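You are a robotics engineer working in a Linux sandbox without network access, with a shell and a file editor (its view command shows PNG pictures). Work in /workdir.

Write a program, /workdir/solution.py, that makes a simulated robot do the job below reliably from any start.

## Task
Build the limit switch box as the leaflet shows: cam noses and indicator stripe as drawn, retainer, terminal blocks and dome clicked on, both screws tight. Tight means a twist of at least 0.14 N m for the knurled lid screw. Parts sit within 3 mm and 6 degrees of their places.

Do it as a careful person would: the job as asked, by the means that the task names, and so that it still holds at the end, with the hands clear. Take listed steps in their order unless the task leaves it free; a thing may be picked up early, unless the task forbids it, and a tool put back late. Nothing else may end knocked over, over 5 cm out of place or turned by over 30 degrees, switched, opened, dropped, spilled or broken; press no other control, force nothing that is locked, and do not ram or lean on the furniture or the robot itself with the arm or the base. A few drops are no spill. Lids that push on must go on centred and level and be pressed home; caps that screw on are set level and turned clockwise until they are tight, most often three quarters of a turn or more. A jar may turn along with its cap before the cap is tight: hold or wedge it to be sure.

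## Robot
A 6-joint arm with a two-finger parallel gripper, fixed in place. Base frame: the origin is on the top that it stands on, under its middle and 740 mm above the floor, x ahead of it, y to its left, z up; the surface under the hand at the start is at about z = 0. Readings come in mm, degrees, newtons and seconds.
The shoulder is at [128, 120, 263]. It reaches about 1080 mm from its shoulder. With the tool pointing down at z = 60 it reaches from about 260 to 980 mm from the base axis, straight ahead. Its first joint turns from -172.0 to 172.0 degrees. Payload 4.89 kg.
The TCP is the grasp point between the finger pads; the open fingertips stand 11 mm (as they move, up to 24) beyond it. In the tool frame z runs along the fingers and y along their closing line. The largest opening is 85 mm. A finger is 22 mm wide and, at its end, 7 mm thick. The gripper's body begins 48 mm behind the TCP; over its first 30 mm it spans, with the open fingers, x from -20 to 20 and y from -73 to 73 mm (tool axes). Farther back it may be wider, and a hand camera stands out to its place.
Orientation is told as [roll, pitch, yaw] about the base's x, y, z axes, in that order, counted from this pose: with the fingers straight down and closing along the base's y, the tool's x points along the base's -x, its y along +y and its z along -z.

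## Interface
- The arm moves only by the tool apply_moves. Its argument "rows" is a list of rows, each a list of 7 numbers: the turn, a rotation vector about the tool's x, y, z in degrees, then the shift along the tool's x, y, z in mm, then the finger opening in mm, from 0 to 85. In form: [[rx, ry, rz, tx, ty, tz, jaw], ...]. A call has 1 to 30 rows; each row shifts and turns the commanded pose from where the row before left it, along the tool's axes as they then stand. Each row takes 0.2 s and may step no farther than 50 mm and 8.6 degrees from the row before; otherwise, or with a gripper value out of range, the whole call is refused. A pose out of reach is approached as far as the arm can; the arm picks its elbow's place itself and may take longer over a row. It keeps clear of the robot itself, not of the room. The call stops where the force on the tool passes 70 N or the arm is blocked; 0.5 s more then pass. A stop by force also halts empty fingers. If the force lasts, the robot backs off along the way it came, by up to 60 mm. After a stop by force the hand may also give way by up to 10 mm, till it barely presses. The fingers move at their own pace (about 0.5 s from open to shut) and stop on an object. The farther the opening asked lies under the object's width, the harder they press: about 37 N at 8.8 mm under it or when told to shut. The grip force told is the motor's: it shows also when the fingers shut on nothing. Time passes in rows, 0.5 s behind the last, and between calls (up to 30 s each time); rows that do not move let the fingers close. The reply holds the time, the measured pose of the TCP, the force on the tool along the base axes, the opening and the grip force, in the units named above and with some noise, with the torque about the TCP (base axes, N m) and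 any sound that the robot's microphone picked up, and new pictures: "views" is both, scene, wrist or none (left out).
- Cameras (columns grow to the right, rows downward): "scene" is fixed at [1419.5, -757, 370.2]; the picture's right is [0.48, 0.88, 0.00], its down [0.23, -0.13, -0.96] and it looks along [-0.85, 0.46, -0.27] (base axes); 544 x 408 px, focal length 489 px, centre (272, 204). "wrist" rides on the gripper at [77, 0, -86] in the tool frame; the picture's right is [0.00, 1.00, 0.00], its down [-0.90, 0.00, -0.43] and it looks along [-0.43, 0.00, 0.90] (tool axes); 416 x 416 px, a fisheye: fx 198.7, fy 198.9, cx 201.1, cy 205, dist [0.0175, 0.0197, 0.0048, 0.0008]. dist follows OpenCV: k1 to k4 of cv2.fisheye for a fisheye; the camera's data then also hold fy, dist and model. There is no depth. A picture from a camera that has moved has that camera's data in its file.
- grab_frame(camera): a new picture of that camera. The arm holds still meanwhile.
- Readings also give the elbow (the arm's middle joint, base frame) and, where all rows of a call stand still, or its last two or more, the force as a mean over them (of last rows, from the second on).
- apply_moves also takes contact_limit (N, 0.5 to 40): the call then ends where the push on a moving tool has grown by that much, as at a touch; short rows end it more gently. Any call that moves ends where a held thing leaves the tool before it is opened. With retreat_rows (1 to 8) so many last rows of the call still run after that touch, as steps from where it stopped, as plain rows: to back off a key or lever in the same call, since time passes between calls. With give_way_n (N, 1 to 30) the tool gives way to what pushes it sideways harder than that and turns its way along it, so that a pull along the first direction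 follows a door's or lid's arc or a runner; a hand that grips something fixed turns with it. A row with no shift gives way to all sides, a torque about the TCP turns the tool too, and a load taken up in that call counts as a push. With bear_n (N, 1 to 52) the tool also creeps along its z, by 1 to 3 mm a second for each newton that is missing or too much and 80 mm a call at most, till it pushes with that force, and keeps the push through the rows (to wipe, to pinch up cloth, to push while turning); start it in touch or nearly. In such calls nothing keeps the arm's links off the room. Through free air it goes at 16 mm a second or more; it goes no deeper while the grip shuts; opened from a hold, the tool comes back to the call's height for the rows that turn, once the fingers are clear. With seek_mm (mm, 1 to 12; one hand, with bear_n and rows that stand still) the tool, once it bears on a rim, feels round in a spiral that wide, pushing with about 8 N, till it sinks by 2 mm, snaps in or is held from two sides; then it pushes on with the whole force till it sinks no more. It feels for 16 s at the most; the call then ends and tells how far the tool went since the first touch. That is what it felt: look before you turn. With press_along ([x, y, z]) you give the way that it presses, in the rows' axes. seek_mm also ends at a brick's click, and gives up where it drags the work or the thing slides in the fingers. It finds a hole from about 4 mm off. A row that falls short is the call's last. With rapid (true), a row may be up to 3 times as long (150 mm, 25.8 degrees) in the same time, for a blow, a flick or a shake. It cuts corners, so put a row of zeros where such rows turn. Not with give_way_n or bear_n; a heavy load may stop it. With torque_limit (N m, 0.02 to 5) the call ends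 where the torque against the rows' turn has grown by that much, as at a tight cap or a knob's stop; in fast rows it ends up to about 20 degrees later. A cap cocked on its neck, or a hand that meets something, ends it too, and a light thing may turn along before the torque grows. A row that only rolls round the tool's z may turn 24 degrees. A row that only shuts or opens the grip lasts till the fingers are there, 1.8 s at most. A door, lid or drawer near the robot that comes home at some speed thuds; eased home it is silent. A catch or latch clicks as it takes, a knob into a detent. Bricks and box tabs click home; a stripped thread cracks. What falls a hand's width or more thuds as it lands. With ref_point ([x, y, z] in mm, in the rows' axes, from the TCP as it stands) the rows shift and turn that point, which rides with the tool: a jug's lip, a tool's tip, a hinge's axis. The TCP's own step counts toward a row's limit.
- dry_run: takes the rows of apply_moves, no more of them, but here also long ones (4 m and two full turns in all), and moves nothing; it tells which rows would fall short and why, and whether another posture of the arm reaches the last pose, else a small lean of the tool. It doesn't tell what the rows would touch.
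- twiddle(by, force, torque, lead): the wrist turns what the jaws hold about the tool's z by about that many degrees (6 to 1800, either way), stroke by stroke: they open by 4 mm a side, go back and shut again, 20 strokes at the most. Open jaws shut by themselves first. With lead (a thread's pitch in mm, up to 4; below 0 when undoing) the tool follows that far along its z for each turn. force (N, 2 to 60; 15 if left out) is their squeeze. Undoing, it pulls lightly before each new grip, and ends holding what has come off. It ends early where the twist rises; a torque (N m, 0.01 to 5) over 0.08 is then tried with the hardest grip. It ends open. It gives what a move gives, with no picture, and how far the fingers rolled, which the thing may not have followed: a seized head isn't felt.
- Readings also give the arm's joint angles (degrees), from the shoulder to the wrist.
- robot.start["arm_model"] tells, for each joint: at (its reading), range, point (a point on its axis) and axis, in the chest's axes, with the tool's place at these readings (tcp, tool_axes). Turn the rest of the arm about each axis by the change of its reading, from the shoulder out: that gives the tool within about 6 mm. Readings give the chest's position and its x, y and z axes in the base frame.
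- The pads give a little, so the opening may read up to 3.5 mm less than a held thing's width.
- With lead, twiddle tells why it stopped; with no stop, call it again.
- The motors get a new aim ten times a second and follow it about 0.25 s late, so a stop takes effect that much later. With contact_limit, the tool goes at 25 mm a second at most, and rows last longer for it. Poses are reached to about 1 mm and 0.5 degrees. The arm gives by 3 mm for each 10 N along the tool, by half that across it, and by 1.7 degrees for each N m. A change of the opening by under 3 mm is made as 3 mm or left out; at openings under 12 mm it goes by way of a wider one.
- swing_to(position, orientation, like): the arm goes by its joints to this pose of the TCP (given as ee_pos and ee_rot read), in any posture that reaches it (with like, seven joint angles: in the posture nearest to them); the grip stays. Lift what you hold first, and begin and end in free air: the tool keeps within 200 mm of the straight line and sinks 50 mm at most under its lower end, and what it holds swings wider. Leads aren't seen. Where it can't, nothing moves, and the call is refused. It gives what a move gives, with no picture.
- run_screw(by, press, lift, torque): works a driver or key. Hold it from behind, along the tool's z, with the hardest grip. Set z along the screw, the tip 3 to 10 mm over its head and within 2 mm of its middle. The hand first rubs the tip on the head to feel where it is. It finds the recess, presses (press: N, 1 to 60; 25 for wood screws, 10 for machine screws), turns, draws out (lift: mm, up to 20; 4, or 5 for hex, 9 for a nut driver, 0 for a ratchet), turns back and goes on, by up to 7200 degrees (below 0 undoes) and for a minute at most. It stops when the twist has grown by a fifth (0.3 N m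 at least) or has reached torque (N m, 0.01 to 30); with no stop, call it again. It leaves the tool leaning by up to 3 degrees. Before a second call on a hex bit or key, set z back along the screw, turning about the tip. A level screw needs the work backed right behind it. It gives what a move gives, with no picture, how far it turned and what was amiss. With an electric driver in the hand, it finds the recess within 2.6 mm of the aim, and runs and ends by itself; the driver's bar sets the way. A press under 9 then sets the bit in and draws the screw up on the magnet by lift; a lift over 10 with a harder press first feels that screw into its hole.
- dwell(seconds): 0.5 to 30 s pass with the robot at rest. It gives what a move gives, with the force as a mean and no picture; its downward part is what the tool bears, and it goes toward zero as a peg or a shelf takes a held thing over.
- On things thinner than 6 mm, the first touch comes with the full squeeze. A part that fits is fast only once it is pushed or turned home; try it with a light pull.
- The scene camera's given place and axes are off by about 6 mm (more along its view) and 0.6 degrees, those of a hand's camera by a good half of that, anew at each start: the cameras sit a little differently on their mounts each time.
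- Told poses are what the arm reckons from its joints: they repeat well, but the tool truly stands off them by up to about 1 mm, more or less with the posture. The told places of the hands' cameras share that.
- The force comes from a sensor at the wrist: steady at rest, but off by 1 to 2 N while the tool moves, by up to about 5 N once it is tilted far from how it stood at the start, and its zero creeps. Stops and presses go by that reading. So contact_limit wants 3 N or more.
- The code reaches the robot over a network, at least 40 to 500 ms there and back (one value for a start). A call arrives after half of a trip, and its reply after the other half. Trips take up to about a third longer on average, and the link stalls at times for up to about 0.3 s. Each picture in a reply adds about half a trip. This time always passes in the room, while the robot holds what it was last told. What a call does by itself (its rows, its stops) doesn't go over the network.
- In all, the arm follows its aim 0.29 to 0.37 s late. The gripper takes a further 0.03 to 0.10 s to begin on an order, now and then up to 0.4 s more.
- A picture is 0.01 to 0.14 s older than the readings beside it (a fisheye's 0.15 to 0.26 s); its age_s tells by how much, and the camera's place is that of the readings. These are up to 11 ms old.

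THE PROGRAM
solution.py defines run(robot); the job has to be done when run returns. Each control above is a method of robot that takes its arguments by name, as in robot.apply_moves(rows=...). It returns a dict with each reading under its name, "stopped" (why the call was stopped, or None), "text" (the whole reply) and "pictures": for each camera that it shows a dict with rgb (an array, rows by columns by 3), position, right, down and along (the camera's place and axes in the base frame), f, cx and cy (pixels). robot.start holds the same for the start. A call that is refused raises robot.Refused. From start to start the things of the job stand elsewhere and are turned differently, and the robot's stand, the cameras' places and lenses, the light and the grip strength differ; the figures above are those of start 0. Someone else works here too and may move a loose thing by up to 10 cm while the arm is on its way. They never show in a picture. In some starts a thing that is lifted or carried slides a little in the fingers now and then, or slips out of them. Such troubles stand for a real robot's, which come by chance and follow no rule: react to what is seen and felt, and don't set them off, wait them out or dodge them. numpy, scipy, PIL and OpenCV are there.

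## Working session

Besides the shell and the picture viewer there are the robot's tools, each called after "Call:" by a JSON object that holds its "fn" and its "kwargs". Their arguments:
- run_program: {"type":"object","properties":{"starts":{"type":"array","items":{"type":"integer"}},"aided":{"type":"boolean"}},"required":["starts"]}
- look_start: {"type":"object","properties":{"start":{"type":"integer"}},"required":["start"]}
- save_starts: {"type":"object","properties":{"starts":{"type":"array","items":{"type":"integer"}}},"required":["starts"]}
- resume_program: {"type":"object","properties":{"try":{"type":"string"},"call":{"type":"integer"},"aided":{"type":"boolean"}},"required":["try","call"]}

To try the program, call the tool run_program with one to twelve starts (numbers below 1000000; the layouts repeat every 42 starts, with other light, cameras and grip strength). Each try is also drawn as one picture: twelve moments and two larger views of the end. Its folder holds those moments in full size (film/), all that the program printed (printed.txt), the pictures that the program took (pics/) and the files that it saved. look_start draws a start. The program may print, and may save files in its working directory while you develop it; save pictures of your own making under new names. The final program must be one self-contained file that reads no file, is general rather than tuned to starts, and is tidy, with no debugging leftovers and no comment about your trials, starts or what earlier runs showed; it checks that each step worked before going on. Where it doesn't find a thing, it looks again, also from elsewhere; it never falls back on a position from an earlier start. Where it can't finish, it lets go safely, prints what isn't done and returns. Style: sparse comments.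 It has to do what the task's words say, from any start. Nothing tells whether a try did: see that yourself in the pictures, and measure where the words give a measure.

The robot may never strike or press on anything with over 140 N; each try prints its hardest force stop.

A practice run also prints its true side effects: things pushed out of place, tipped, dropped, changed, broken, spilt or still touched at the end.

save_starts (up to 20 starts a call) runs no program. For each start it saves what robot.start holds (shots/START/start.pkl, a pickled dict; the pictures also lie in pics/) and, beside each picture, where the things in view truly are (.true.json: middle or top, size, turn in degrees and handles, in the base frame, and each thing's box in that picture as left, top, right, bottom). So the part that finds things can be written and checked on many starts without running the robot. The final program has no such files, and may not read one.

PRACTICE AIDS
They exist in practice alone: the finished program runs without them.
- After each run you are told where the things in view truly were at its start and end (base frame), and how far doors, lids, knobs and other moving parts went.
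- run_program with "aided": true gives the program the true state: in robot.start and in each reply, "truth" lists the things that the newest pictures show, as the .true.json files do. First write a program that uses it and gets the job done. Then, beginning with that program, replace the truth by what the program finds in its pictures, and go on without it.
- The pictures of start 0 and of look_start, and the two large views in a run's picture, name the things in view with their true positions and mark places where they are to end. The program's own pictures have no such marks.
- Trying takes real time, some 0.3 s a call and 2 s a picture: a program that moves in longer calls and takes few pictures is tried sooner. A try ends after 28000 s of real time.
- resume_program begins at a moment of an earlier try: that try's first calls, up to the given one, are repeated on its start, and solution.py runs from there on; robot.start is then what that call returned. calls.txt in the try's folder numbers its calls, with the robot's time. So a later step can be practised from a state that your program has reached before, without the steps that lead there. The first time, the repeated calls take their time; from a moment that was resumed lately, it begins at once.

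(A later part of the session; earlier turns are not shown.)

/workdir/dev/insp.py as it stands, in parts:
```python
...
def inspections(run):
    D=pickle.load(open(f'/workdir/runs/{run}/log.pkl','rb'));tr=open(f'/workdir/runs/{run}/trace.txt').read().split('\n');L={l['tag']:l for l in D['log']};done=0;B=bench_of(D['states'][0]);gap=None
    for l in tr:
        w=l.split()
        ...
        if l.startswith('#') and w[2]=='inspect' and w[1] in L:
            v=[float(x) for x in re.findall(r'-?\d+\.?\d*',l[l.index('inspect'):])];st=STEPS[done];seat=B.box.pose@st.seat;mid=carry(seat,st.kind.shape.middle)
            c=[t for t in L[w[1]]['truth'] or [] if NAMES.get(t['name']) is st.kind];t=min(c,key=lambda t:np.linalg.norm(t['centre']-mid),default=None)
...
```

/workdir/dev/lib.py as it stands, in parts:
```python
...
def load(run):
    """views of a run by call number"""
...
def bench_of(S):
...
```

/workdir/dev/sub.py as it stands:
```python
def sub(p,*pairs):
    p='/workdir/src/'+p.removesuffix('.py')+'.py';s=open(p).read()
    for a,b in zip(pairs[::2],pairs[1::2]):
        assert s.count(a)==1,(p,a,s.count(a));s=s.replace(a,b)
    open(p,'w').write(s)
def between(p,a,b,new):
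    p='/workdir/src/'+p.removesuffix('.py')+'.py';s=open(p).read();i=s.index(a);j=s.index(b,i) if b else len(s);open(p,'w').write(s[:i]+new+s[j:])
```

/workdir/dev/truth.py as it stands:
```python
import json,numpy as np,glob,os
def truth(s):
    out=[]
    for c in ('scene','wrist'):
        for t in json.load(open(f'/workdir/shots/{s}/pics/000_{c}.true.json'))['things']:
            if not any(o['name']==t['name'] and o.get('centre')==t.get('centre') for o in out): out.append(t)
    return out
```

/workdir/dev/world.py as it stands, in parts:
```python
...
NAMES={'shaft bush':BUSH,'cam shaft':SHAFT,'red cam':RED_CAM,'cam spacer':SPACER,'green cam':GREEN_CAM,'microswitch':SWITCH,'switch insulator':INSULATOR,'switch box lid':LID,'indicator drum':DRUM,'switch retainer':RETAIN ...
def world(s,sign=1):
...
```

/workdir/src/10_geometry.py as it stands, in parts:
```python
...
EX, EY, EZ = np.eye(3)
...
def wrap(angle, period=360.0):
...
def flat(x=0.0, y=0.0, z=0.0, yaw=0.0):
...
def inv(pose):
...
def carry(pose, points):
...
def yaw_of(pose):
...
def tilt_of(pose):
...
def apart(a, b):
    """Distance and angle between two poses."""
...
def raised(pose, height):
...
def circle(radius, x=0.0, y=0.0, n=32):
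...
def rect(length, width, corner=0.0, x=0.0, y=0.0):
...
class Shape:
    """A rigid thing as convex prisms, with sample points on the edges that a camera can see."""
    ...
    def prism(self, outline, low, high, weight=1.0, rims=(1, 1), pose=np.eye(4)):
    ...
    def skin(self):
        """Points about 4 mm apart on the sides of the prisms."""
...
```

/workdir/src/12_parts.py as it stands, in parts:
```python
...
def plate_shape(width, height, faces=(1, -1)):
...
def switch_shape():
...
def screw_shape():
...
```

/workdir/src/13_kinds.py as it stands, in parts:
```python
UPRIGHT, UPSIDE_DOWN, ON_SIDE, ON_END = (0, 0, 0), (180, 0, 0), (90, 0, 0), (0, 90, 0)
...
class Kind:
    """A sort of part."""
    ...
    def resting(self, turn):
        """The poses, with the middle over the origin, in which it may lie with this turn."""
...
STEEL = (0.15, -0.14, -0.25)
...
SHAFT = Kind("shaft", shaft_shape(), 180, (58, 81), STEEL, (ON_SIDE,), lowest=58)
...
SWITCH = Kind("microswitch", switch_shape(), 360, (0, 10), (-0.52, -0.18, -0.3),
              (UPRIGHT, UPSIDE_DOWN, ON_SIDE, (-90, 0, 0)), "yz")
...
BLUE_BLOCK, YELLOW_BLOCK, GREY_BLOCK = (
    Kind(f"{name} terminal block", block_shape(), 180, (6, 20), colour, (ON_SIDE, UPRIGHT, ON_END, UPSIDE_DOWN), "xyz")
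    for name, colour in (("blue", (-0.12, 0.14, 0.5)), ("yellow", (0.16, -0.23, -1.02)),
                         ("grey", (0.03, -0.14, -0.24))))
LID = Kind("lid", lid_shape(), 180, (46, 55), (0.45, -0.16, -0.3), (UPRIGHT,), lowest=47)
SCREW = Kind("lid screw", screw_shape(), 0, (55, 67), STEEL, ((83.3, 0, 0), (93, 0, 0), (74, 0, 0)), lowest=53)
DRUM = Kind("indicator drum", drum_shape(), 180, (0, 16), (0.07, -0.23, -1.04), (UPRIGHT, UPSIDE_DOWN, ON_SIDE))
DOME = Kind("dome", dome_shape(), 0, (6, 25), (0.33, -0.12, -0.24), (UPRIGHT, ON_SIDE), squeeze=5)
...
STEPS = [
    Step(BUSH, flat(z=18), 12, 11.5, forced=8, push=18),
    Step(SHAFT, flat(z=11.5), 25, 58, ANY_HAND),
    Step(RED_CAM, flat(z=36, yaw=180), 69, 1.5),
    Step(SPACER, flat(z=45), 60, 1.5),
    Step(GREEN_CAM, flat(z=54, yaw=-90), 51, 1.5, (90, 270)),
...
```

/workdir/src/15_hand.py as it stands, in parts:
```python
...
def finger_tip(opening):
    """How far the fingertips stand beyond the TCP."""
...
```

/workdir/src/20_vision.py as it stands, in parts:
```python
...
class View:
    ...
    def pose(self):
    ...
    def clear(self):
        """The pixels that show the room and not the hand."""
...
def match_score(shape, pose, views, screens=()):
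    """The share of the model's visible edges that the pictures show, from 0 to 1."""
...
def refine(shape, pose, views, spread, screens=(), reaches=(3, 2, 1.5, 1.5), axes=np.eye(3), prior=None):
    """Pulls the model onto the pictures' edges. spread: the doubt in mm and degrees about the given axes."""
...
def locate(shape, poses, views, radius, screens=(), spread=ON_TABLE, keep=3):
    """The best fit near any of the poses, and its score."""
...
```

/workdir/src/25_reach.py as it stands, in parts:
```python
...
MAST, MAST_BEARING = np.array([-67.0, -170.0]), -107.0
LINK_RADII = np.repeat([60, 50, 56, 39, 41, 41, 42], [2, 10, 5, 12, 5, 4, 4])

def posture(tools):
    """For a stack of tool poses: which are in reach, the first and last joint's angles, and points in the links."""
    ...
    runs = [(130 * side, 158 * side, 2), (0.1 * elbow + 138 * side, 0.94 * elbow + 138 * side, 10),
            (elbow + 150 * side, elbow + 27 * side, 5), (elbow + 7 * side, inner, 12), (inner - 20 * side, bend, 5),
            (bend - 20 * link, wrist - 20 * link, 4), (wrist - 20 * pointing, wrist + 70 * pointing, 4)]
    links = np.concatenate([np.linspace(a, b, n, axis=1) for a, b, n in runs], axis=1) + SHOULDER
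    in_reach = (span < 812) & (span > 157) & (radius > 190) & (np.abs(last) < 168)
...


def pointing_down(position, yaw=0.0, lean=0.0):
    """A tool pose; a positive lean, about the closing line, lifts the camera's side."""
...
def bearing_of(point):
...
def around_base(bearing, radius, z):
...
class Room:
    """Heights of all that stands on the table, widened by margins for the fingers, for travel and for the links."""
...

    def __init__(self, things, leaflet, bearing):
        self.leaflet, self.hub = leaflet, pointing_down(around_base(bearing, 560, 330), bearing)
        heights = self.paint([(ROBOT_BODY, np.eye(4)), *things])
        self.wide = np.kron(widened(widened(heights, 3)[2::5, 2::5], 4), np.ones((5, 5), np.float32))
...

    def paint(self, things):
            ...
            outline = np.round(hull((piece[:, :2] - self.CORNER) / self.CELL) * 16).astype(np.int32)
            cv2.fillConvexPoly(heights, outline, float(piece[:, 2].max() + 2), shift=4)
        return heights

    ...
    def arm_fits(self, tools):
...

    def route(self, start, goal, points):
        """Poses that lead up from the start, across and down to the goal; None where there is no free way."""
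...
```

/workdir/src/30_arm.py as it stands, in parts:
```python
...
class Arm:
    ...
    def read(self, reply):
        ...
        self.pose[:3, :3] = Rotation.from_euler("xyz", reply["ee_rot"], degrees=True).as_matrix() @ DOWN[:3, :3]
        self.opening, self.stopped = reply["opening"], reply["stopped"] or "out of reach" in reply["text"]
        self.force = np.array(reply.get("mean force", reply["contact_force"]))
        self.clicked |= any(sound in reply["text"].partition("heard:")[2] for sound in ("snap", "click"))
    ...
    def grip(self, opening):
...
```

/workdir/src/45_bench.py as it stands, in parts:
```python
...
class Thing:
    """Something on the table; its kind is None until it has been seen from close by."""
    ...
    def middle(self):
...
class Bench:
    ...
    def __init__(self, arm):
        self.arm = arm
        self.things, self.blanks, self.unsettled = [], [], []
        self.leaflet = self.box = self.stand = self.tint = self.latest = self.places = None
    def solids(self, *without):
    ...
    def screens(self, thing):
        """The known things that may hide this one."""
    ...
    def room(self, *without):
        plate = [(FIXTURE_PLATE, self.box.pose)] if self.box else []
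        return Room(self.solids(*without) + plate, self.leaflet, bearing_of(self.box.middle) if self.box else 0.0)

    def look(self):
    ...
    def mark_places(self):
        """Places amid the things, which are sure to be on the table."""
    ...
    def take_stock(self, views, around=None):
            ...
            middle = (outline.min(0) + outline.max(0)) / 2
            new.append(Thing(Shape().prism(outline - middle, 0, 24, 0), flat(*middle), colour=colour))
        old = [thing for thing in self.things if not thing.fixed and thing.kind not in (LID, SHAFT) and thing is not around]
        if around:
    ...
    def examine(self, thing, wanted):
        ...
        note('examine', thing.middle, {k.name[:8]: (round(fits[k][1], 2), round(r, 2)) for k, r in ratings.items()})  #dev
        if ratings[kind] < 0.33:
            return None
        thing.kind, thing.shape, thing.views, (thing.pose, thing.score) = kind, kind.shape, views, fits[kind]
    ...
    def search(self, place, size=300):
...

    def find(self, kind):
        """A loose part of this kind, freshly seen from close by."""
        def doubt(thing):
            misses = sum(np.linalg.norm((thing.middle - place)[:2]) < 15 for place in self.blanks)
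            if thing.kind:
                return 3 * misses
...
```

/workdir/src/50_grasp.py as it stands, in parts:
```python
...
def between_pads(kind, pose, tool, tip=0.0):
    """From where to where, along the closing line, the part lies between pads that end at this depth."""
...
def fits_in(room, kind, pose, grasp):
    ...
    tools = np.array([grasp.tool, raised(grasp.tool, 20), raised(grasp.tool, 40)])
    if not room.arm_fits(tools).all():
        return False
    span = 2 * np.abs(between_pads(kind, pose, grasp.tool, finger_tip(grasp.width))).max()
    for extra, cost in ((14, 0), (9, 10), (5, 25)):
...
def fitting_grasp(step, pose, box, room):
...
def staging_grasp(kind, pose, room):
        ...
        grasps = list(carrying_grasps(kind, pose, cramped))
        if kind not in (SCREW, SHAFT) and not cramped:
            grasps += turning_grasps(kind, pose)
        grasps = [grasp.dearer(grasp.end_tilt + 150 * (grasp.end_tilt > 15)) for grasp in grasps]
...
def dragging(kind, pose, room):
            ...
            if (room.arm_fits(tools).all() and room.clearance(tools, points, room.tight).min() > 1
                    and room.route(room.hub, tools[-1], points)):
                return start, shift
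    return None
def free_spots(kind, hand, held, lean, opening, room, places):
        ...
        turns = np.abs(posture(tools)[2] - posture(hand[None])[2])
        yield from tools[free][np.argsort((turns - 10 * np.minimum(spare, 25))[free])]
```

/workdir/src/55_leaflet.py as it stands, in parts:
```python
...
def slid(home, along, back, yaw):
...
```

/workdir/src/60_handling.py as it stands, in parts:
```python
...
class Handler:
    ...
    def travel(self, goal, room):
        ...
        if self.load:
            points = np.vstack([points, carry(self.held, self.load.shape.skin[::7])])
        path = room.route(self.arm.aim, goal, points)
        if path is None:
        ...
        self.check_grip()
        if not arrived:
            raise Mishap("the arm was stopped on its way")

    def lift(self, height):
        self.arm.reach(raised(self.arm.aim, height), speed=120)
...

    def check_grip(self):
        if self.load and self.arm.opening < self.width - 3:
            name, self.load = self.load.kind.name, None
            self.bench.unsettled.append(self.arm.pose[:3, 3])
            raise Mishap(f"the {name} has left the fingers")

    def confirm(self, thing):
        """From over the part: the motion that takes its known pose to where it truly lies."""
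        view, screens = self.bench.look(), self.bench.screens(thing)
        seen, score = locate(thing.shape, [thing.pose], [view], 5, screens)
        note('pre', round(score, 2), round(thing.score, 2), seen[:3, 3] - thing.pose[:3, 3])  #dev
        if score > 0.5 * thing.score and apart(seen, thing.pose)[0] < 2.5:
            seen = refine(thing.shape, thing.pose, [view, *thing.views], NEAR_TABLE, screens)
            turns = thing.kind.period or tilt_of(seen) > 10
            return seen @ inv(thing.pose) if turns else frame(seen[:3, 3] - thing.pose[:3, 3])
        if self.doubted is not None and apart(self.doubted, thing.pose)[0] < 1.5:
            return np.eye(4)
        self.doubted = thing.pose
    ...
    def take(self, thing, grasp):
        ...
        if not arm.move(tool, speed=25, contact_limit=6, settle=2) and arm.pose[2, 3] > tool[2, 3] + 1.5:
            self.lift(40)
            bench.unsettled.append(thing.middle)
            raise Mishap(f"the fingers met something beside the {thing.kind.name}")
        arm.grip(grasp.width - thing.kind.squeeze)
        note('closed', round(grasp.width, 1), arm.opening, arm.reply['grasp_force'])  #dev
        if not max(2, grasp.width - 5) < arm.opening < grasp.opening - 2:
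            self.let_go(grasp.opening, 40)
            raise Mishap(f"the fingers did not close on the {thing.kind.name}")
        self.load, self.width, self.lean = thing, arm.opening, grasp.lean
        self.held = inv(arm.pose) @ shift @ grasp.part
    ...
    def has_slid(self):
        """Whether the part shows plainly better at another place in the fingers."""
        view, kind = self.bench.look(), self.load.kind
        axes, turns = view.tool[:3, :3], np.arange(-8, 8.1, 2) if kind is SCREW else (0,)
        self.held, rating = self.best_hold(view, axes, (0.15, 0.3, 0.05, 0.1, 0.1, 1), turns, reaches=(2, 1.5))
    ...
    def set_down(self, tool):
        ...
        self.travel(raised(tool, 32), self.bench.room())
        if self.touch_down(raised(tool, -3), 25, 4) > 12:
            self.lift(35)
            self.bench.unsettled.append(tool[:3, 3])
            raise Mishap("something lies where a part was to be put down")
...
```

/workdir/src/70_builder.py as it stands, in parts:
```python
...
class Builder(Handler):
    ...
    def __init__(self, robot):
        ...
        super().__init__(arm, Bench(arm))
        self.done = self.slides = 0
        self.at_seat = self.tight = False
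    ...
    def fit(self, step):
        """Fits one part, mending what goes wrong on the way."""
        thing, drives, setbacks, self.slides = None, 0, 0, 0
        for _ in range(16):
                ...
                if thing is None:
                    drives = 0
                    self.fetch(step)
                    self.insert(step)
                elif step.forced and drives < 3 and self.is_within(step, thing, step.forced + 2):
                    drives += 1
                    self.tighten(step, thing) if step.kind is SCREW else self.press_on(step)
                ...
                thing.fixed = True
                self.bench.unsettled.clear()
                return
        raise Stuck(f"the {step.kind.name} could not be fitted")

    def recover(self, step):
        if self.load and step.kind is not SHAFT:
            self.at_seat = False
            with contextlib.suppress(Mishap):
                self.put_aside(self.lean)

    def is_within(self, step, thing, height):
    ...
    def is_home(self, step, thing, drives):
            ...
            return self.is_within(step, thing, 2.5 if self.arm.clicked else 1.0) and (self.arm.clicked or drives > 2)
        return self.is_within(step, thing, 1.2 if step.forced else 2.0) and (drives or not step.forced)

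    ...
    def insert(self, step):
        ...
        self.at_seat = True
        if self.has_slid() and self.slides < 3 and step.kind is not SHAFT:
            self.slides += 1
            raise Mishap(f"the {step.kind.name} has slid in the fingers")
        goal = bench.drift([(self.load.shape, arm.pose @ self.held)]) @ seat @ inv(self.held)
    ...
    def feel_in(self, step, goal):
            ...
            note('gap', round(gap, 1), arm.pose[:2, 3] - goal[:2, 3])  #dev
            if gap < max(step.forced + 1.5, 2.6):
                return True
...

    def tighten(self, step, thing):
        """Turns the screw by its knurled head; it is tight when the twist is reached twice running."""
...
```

View /workdir/v/a.jpg

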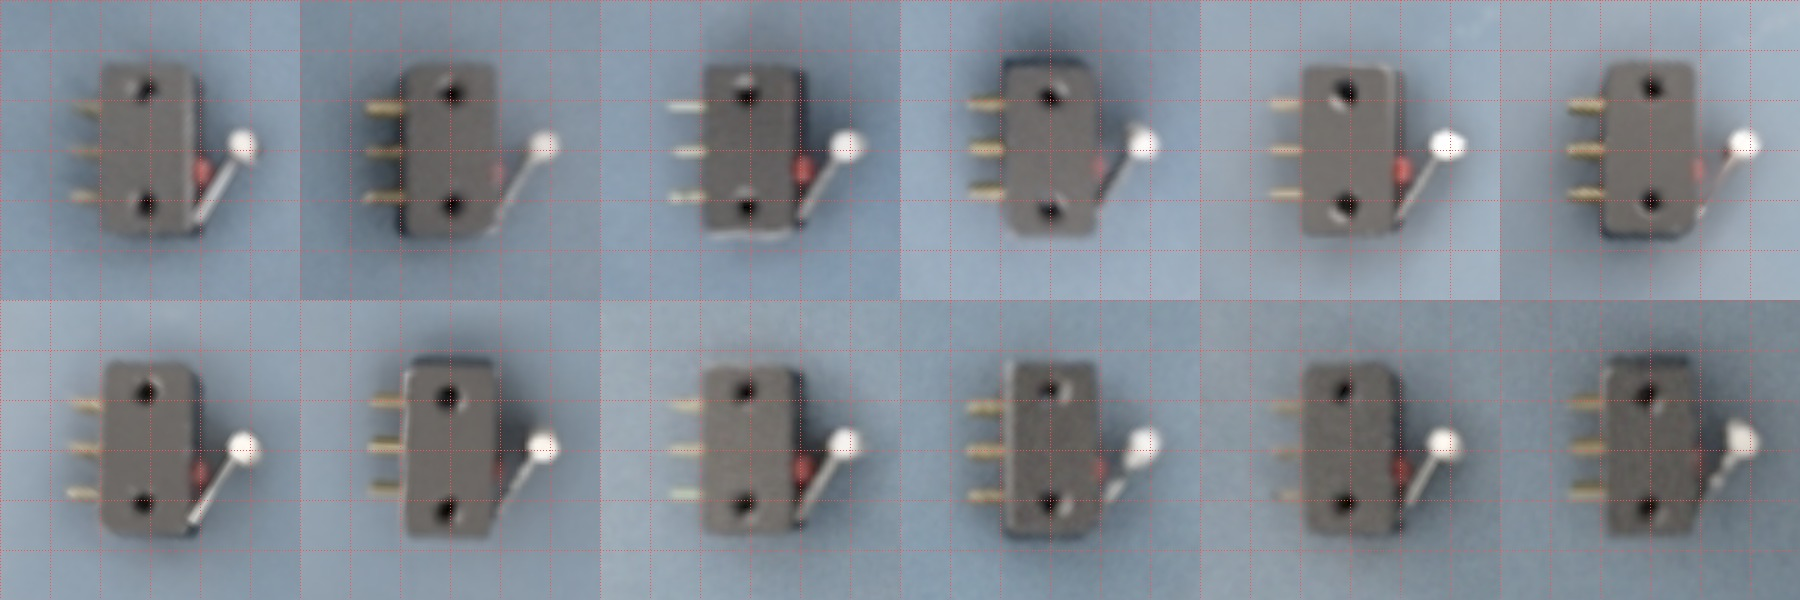

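```bash
cd /workdir; cat > /tmp/e.py <<'E'
exec(open('/workdir/dev/sub.py').read())
between('12_parts','def switch_shape','def block_shape','''def switch_shape():
    shape = plate_shape(17.7, 10).prism(circle(3, 18.8, 1, 16), 2, 8, 1.5, rims=(0.5, 1))
    shape.prism(rect(15, 1.4), 3, 7, rims=(0.5, 1), pose=flat(13.2, -7.8, 0, 58))
    for y in (-9, 0, 9):
        shape.prism(rect(7, 1.5, x=-12.4, y=y), 4, 6, 0.3)
    return shape


''')
E
python3 /tmp/e.py; cat > /tmp/a.py <<'E'
__name__='x';exec(open('/workdir/dev/insp.py').read())
for run in ('021_start0','021_start55','021_start43','021_start49'):
    V,S=load(run)
    for c,k,v,gap,t in inspections(run):
        if k not in (5,7): continue
        B=bench_of(S[k]);st=STEPS[k];seat=B.box.pose@st.seat;th=Thing(st.kind.shape,seat,st.kind);B.things.append(th);views=[V[j] for j in V if j<=c][-2:];scr=B.screens(th);sp=np.array([1,1,1,1,1,3])
        p,s=locate(th.shape,[raised(seat,h) for h in np.arange(-3,st.entry+3,1.5)],views,5,scr,sp,keep=4)
        q=refine(th.shape,seat,views,sp*.5,scr,(2,1.5,1.5))
        print(run,c,k,'free',round(s,2),(inv(seat)@p)[:3,3],'seat',round(match_score(th.shape,q,views,scr),2),(inv(seat)@q)[:3,3],'was',v[0])
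    for l in open(f'runs/{run}/trace.txt'):
        if ' found microswitch' in l:
            c=int(l.split()[1]);n=[float(x) for x in re.findall(r'-?\d+\.?\d*',l[l.index('['):])];views=[V[j] for j in V if j<=c][-2:]
            print('   table',n[-1],[round(float(locate(SWITCH.shape,[flat(n[0],n[1])@p for p in SWITCH.resting(t)],views,8)[1]),2) for t in SWITCH.rests[:2]])
E
python3 /tmp/a.py
```

```text
021_start0 258 5 free 0.36 [ 0.14 -0.67  1.44] seat 0.35 [ 0.24 -0.53  0.64] was 0.34
021_start0 308 7 free 0.42 [-0.06 -0.81  2.02] seat 0.34 [-0.1  -0.13 -0.22] was 0.37
021_start0 314 7 free 0.4 [-0.73 -0.88  1.85] seat 0.36 [-0.02 -0.52 -0.01] was 0.35
021_start0 407 7 free 0.41 [-0.31 -0.81  1.42] seat 0.34 [ 0.35 -0.44 -0.18] was 0.4
   table 0.51 [0.56, 0.47]
   table 0.45 [0.51, 0.45]
   table 0.42 [0.5, 0.41]
   table 0.41 [0.47, 0.38]
021_start55 225 5 free 0.44 [ 0.32 -0.35  0.47] seat 0.44 [ 0.26 -0.31  0.37] was 0.31
021_start55 272 7 free 0.46 [-0.16 -0.75  1.25] seat 0.43 [ 0.32 -0.33 -0.21] was 0.38
   table 0.51 [0.56, 0.45]
   table 0.49 [0.53, 0.47]
021_start43 240 5 free 0.48 [0.1  0.6  0.56] seat 0.48 [0.08 0.58 0.41] was 0.42
021_start43 318 7 free 0.43 [ 0.72  0.53 -1.69] seat 0.42 [ 0.24  0.15 -0.29] was 0.39
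   table 0.55 [0.58, 0.53]
   table 0.51 [0.54, 0.47]
   table 0.57 [0.63, 0.5]
   table 0.55 [0.59, 0.54]
021_start49 314 5 free 0.48 [-0.11 -0.1   0.53] seat 0.48 [-0.08 -0.11  0.37] was 0.41
021_start49 388 7 free 0.47 [ 0.04 -0.51  1.54] seat 0.43 [ 0.07 -0.21  0.18] was 0.41
   table 0.52 [0.56, 0.48]
   table 0.49 [0.53, 0.47]
   table 0.49 [0.54, 0.48]
   table 0.53 [0.58, 0.5]
   table 0.52 [0.57, 0.51]
   table 0.52 [0.56, 0.5]
```

```bash
cd /workdir; cat > dev/yaws.py <<'E'
"""yaws.py RUN...: last true offsets of fitted parts"""
exec(open('/workdir/dev/lib.py').read());exec(open('/workdir/dev/world.py').read())
import re
for run in sys.argv[1:]:
    D=pickle.load(open(f'/workdir/runs/{run}/log.pkl','rb'));S=D['states'];H=world(int(run.split('start')[1])%42).box.pose;H=flat(*H[:2,3],0,yaw_of(H))
    out=[];seq=[]
    for k,st in enumerate(STEPS):
        if k+1 not in S: continue
        seat=H@st.seat;mid=carry(seat,st.kind.shape.middle*[0,0,1]);last=None
        for l in D['log']:
            if int(l['tag'])<S[k+1]['call']-1 or not l['truth']: continue
            c=[t for t in l['truth'] if NAMES.get(t['name']) is st.kind and np.linalg.norm(t['centre']-mid)<7]
            if c:
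                t=c[0];y=wrap(t['yaw']-yaw_of(seat),90) if st.kind.period else 0;last=(y,np.round(t['centre']-mid),t['tilt'])
                if k==1 and (not seq or abs(seq[-1][1]-y)>1): seq.append((l['tag'],round(y)))
        if last and (abs(last[0])>2 or np.abs(last[1]).max()>2 or last[2]>2): out.append(f'{st.kind.name[:8]} {last[0]:.0f} {last[1]} t{last[2]}')
    print(run,'shaft',[(a,b) for a,b in seq],out)
    w=None;drops=[]
    for l in open(f'/workdir/runs/{run}/trace.txt'):
        m=re.search(r'closed \S+ (\S+)',l)
        if m: w=float(m[1]);lo=w
        m=re.search(r'j:(\d+)\}.* o=(\S+)',l)
        if m and w:
            if int(m[1])>w: drops.append(round(w-lo,1));w=None
            else: lo=min(lo,float(m[2]))
    print('    opening drops',sorted(drops)[-4:])
E
python3 dev/yaws.py 021_start{0,43,44,46,47,49,55}
```

```text
021_start0 shaft [('104', -2), ('171', 4), ('219', 0)] ['red cam 0 [-3.  0.  0.] t0', 'green ca 0 [ 0. -3.  0.] t0', 'microswi -1 [3. 0. 0.] t0', 'microswi 0 [3. 0. 0.] t0']
    opening drops [0.0, 0.0, 0.3, 0.4]
021_start43 shaft [('146', 1), ('168', -1)] ['red cam 0 [-3.  0.  0.] t0', 'green ca 1 [ 0. -3.  0.] t0', 'microswi 0 [3. 0. 0.] t0']
    opening drops [0.0, 0.0, 0.0, 17.6]
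021_start44 shaft [('156', -2), ('194', 0), ('550', -4)] ['shaft -4 [0. 0. 0.] t0', 'red cam -3 [-2.  0.  0.] t0', 'green ca -6 [ 0. -3.  0.] t0', 'microswi -1 [3. 0. 0.] t0', 'microswi -1 [3. 0. 0.] t0']
    opening drops [0.0, 0.0, 0.0, 17.2]
021_start46 shaft [('150', 1)] ['red cam 0 [-3.  0.  0.] t0', 'green ca 0 [ 0. -3.  0.] t0', 'microswi -1 [3. 0. 0.] t0', 'microswi 0 [3. 0. 0.] t0']
    opening drops [0.0, 0.0, 0.0, 0.4]
021_start47 shaft [('113', 0), ('137', 2), ('177', 5), ('203', -1)] ['red cam 0 [-3.  0.  0.] t0', 'green ca -1 [ 0. -3.  0.] t0', 'microswi 0 [3. 0. 0.] t0', 'microswi -1 [3. 0. 0.] t0']
    opening drops [0.0, 0.0, 0.0, 0.3]
021_start49 shaft [('151', 1)] ['red cam 0 [-3.  0.  0.] t0', 'green ca 0 [ 0. -3.  0.] t0', 'microswi -1 [3. 0. 0.] t0', 'microswi -1 [3. 0. 0.] t0']
    opening drops [0.0, 0.0, 0.0, 0.0]
021_start55 shaft [('125', 3), ('149', -1), ('196', 0)] ['microswi 0 [ 2. -3.  0.] t0', 'microswi 0 [ 1. -3.  0.] t0']
    opening drops [0.0, 0.0, 0.0, 0.3]
```

```bash
cd /workdir; grep -n "barred\|square_shaft" src/*.py | head; cat > /tmp/e.py <<'E'
exec(open('/workdir/dev/sub.py').read())
sub('13_kinds','SCREW = Kind("lid screw", screw_shape(), 0, (55, 67), STEEL, ((83.3, 0, 0), (93, 0, 0), (74, 0, 0)), lowest=53)',
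'''SCREW = Kind("lid screw", screw_shape(), 0, (55, 67), STEEL,
             ((83.3, 0, 0), (93, 0, 0), (74, 0, 0), UPSIDE_DOWN), lowest=53)''')
sub('25_reach','LINK_RADII = np.repeat([60, 50, 56, 39, 41, 41, 42], [2, 10, 5, 12, 5, 4, 4])',
'LINK_RADII = np.repeat([60, 50, 56, 44, 54, 44], [2, 10, 5, 10, 3, 16])',
'''            (elbow + 150 * side, elbow + 27 * side, 5), (elbow + 7 * side, inner, 12), (inner - 20 * side, bend, 5),
            (bend - 20 * link, wrist - 20 * link, 4), (wrist - 20 * pointing, wrist + 70 * pointing, 4)]
''','''            (elbow + 150 * side, elbow + 27 * side, 5), (elbow + 7 * side, inner + 0.1 * (inner - elbow), 13),
            (inner - 30 * side, bend, 6), (bend - 45 * link, wrist - 20 * link, 5),
            (wrist - 45 * pointing, wrist + 70 * pointing, 5)]
''','''    def __init__(self, things, leaflet, bearing):
        self.leaflet, self.hub = leaflet, pointing_down(around_base(bearing, 560, 330), bearing)
''','''    def __init__(self, things, leaflet, bearing, failed):
        self.leaflet, self.failed = leaflet, failed
        self.hub = pointing_down(around_base(bearing, 560, 330), bearing)
''','float(piece[:, 2].max() + 2)','float(piece[:, 2].max() + 1)',
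'''    def route(self''','''    def is_untried(self, tool):
        """Whether this pose of the hand is unlike those in which something has gone wrong."""
        return all(np.greater(apart(tool, other), (25, 14)).any() for other in self.failed)

    def route(self''')
sub('30_arm','''        self.opening, self.stopped = reply["opening"], reply["stopped"] or "out of reach" in reply["text"]
''','''        self.opening = reply["opening"]
        self.stopped = reply["stopped"] or any(words in reply["text"] for words in ("out of reach", "leant on"))
''')
sub('45_bench','self.things, self.blanks, self.unsettled = [], [], []','self.things, self.blanks, self.unsettled, self.failed = [], [], [], []',
'''        return Room(self.solids(*without) + plate, self.leaflet, bearing_of(self.box.middle) if self.box else 0.0)
''','''        bearing = bearing_of(self.box.middle) if self.box else 0.0
        return Room(self.solids(*without) + plate, self.leaflet, bearing, self.failed)
''','''            new.append(Thing(Shape().prism(outline - middle, 0, 24, 0), flat(*middle), colour=colour))
''','''            if (np.abs(carry(inv(self.box.pose), (*middle, 0))) < (600, 400, 50)).all() and middle[0] > -60:
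                new.append(Thing(Shape().prism(outline - middle, 0, 24, 0), flat(*middle), colour=colour))
''','''        if ratings[kind] < 0.33:
''','''        if ratings[kind] < (0.28 if self.misses(thing) and kind is wanted else 0.33):
''','''    def find(self, kind):
        """A loose part of this kind, freshly seen from close by."""
        def doubt(thing):
            misses = sum(np.linalg.norm((thing.middle - place)[:2]) < 15 for place in self.blanks)
''','''    def misses(self, thing):
        """How often a close look at this place has shown no part."""
        return sum(np.linalg.norm((thing.middle - place)[:2]) < 20 for place in self.blanks)

    def find(self, kind):
        """A loose part of this kind, freshly seen from close by."""
        def doubt(thing):
            misses = self.misses(thing)
''')
sub('50_grasp','''    if not room.arm_fits(tools).all():
        return False
''','''    if not (room.is_untried(grasp.tool) and room.arm_fits(tools).all()):
        return False
''','''        if kind not in (SCREW, SHAFT) and not cramped:
''','''        if (kind not in (SCREW, SHAFT) or tilt_of(pose) > 135) and not cramped:
''','''        yield from tools[free][np.argsort((turns - 10 * np.minimum(spare, 25))[free])]
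''','''        yield from filter(room.is_untried, tools[free][np.argsort((turns - 10 * np.minimum(spare, 25))[free])])
''','''                    and room.route(room.hub, tools[-1], points)):
''','''                    and room.is_untried(start) and room.route(room.hub, tools[-1], points)):
''')
sub('60_handling','''            points = np.vstack([points, carry(self.held, self.load.shape.skin[::7])])
''','''            skin = self.load.shape.skin[::7]
            points = np.vstack([points, carry(self.held, np.vstack([skin, skin - 30 * EZ * (self.load.kind is SHAFT)]))])
''','''        if not arrived:
            raise Mishap("the arm was stopped on its way")
''','''        if not arrived:
            self.bench.failed.append(raised(goal, -35))
            raise Mishap("the arm was stopped on its way")
''')
between('60_handling','    def check_grip(self):','    def confirm(','''    def check_grip(self):
        """The opening tells when the part has left the fingers or has sunk to where it is narrower."""
        arm, thing = self.arm, self.load
        if not thing or arm.opening > self.width - 1.5:
            return
        if arm.opening < max(3, arm.jaw + 1):
            self.load = None
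            self.bench.unsettled.append(arm.pose[:3, 3])
            self.bench.things += [thing] * (thing.kind is SHAFT)
            raise Mishap(f"the {thing.kind.name} has left the fingers")
        self.width, pose = arm.opening, arm.pose @ self.held
        sunk = next((depth for depth in range(40) if self.width + 1.5 > np.ptp(
            between_pads(thing.kind, raised(pose, -depth), arm.pose, finger_tip(self.width)))), 0)
        self.held = inv(arm.pose) @ raised(pose, -sunk - 2)
        raise Mishap(f"the {thing.kind.name} has sunk in the fingers")

''')
sub('60_handling','''            self.lift(40)
            bench.unsettled.append(thing.middle)
''','''            self.lift(40)
            bench.unsettled.append(thing.middle)
            bench.failed.append(tool)
''','''            self.let_go(grasp.opening, 40)
''','''            self.let_go(grasp.opening, 40)
            bench.failed.append(tool)
''','''        if self.touch_down(raised(tool, -3), 25, 4) > 12:
            self.lift(35)
''','''        if self.touch_down(raised(tool, -3), 25, 4) > 14:
            self.bench.failed.append(tool)
            self.lift(35)
''')
sub('70_builder','''                    drives = 0
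                    self.fetch(step)
''','''                    drives = 0
                    if step.kind is DRUM:
                        self.square_shaft()
                    self.fetch(step)
''','''                self.bench.unsettled.clear()
''','''                self.bench.unsettled.clear()
                self.bench.failed.clear()
''','''        if self.load and step.kind is not SHAFT:
            self.at_seat = False
            with contextlib.suppress(Mishap):
                self.put_aside(self.lean)
''','''        """Puts the part down for a fresh grip; the shaft, which can only be laid flat, gets more tries first."""
        self.retries += 1
        if self.load and (step.kind is not SHAFT or self.retries % 3 == 0):
            self.at_seat = False
            with contextlib.suppress(Mishap):
                self.put_aside(self.lean or 50 * (step.kind is SHAFT))
''','self.done = self.slides = 0','self.done = self.retries = 0',
'thing, drives, setbacks, self.slides = None, 0, 0, 0','thing, drives, setbacks, self.retries = None, 0, 0, 0',
'''        if self.has_slid() and self.slides < 3 and step.kind is not SHAFT:
            self.slides += 1
            raise''','''        bench.look()
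        if step.kind is not SHAFT and self.has_slid() and self.retries < 5:
            raise''','1.2 if step.forced else 2.0','1.2 if step.forced else 2.6',
'if gap < max(step.forced + 1.5, 2.6):','if gap < max(step.forced + 1.5, 7 if step.kind is SHAFT else 2.6):',
'''    def tighten(self''','''    def square_shaft(self):
        """Pinches the shaft's square top, which turns it and the cams true to the box."""
        box = self.bench.box.pose
        tools = np.array([pointing_down(carry(box, EZ * (96 + finger_tip(6))), yaw_of(box) + turn)
                          for turn in range(0, 360, 90)])
        tool = tools[np.abs(posture(tools)[2]).argmin()]
        if not self.load:
            self.arm.jaw = 18.0
            self.travel(raised(tool, 22), self.bench.room())
            if self.touch_down(tool) < 3:
                self.arm.grip(2)
            self.let_go(18, 30)

    def tighten(self''')
sub('60_handling','''        """Whether the part shows plainly better at another place in the fingers."""
        view, kind = self.bench.look(), self.load.kind
''','''        """Whether the latest picture shows the part plainly better at another place in the fingers."""
        view, kind = self.bench.latest, self.load.kind
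''')
E
python3 /tmp/e.py && (python3 dev/t_plan.py $(seq 0 20) > /tmp/p1 & python3 dev/t_plan.py $(seq 21 41) > /tmp/p2; wait; cat /tmp/p1 /tmp/p2 | sed -E 's/WAY \([^)]*\) [0-9]+s( \| )?//g' | awk 'NF>2')
```

```text
2 2s yellow t x2 | grey ter x2
5 1s yellow t x2
8 2s grey ter x2
9 1s yellow t x2
10 2s NONE lid screw 658
11 2s blue ter x2
12 2s blue ter x2
13 2s yellow t x2 | grey ter x2
15 2s LOOP microswitch
17 2s yellow t x2
18 2s yellow t x2
20 2s yellow t x2
28 2s yellow t x2
30 2s blue ter x2 | grey ter x2
32 2s blue ter x2 | yellow t x2
33 2s grey ter x2 | NONE lid screw 685
34 2s blue ter x2
36 2s grey ter x2
37 2s yellow t x2
39 2s yellow t x2
41 3s grey ter x2
```

```bash
cd /workdir; cat > /tmp/a.py <<'E'
exec(open('/workdir/dev/lib.py').read());exec(open('/workdir/dev/world.py').read())
for s,kind in ((15,SWITCH),(2,YELLOW_BLOCK),(33,SCREW)):
    b=world(s);home=b.leaflet;off=(0,0,0)
    for _ in range(2):
        way=leaflet_way(home,off,b.box.pose,b.things)
        if way: off=way[-1];b.leaflet=slid(home,*off)
    b.mark_places();print(s,off,b.box.pose[:2,3],yaw_of(b.box.pose))
    for step in STEPS:
        th=next((t for t in b.things if t.kind is step.kind and not t.fixed),None)
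        if th is None: continue
        for rnd in range(3*(step.kind is kind)):
            room=b.room(th);g=fitting_grasp(step,th.pose,b.box.pose,room);h=g or staging_grasp(th.kind,th.pose,room)
            seats=np.array([pointing_down(carry(b.box.pose@step.seat,EZ*24),yaw_of(b.box.pose)+y) for y in step.hands])
            print(' ',th.kind.name,th.pose[:3,3],carry(inv(b.box.pose),th.middle),round(tilt_of(th.pose)),bool(g),h and (round(h.lean),round(h.end_lean),round(h.cost)),room.arm_fits(seats)[:4],posture(seats)[2][:4].round())
            if g: break
            if not h: print('  drag',dragging(th.kind,th.pose,room) is not None);break
            T=list(itertools.islice(free_spots(th.kind,h.tool,h.held,h.end_lean,h.opening,room,b.places),60));th.pose=T[0]@h.held
            if tilt_of(th.pose)<15: th.pose=flat(*th.pose[:2,3],0,yaw_of(th.pose))
        th.pose=b.box.pose@step.seat;th.fixed=True
E
python3 /tmp/a.py
```

```text
15 (0, 0, 0) [ 500. -370.] 0.0
  microswitch [  46.16 -558.01    0.  ] [-456. -186.    5.] 0 False (8, 8, 20) [ True  True] [-57. 123.]
  microswitch [  57.83 -557.76    0.  ] [-444.43 -185.86    5.  ] 0 False (8, 8, 20) [ True  True] [-57. 123.]
  microswitch [  57.83 -557.76    0.  ] [-444.43 -185.86    5.  ] 0 False (8, 8, 20) [ True  True] [-57. 123.]
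  microswitch [ 306.95 -272.      0.  ] [-196.   98.    5.] 0 True (0, 0, 3) [ True  True] [-57. 123.]
2 (160, 40, 0) [ 550. -320.] 0.0
  yellow terminal block [ 888.22 -483.62    8.  ] [ 347. -157.    8.] 90 False (16, 16, 244) [ True  True] [-135.   45.]
  yellow terminal block [ 574.17 -506.91    7.5 ] [  35.  -185.     7.5] 90 False (-24, 58, 58) [ True  True] [-135.   45.]
  yellow terminal block [ 583.47 -505.      0.  ] [  33.47 -185.     11.  ] 0 True (0, 0, 3) [ True  True] [-135.   45.]
33 (0, 0, 0) [ 550. -320.] 0.0
  lid screw [ 654.66 -302.57    2.22] [107.   -16.     5.75] 84 False None [ True  True  True  True] [ -52.  -82. -112. -142.]
  drag True
  lid screw [ 724.22 -375.86    2.22] [159.   -26.     5.75] 84 False (0, 0, 234) [ True  True  True  True] [ -42.  -72. -102. -132.]
  lid screw [ 592.02 -544.84    2.8 ] [  36.2  -191.83    6.33] 84 False (0, 0, 234) [ True  True  True  True] [ -42.  -72. -102. -132.]
  lid screw [ 592.02 -544.84    2.8 ] [  36.2  -191.83    6.33] 84 False (0, 0, 234) [ True  True  True  True] [ -42.  -72. -102. -132.]
```

```bash
cd /workdir && wc -l src/*.py && cat dev/make.py && ls runs | tail -5
```

```text
   194 src/10_geometry.py
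   118 src/12_parts.py
    94 src/13_kinds.py
    46 src/15_hand.py
   245 src/20_vision.py
   153 src/25_reach.py
    98 src/30_arm.py
   193 src/40_find.py
   328 src/45_bench.py
   225 src/50_grasp.py
    57 src/55_leaflet.py
   226 src/60_handling.py
   258 src/70_builder.py
  2235 total
"""make.py final | dev [stop] | resume RUN DONE [stop]"""
import sys,glob,pickle,re
src=''.join(open(f).read() for f in sorted(glob.glob('/workdir/src/*.py')))
a=sys.argv[1:]
if a[0]=='final':
    src=''.join(l for l in src.splitlines(True) if not l.rstrip().endswith('#dev'))
else:
    src+=open('/workdir/dev/harness.py').read();rest=a[1:]
    if a[0]=='resume':
        S=pickle.load(open(f'/workdir/runs/{a[1]}/log.pkl','rb'))['states'][int(a[2])];src+=f'STATE={S!r}\n';print('resume at call',S['call']);rest=a[3:]
    if rest: src+=f'STOP_AFTER[0]={rest[0]}\n'
compile(src,'solution.py','exec');open('/workdir/solution.py','w').write(src)
021_start46
021_start47
021_start49
021_start55
022_start55
```

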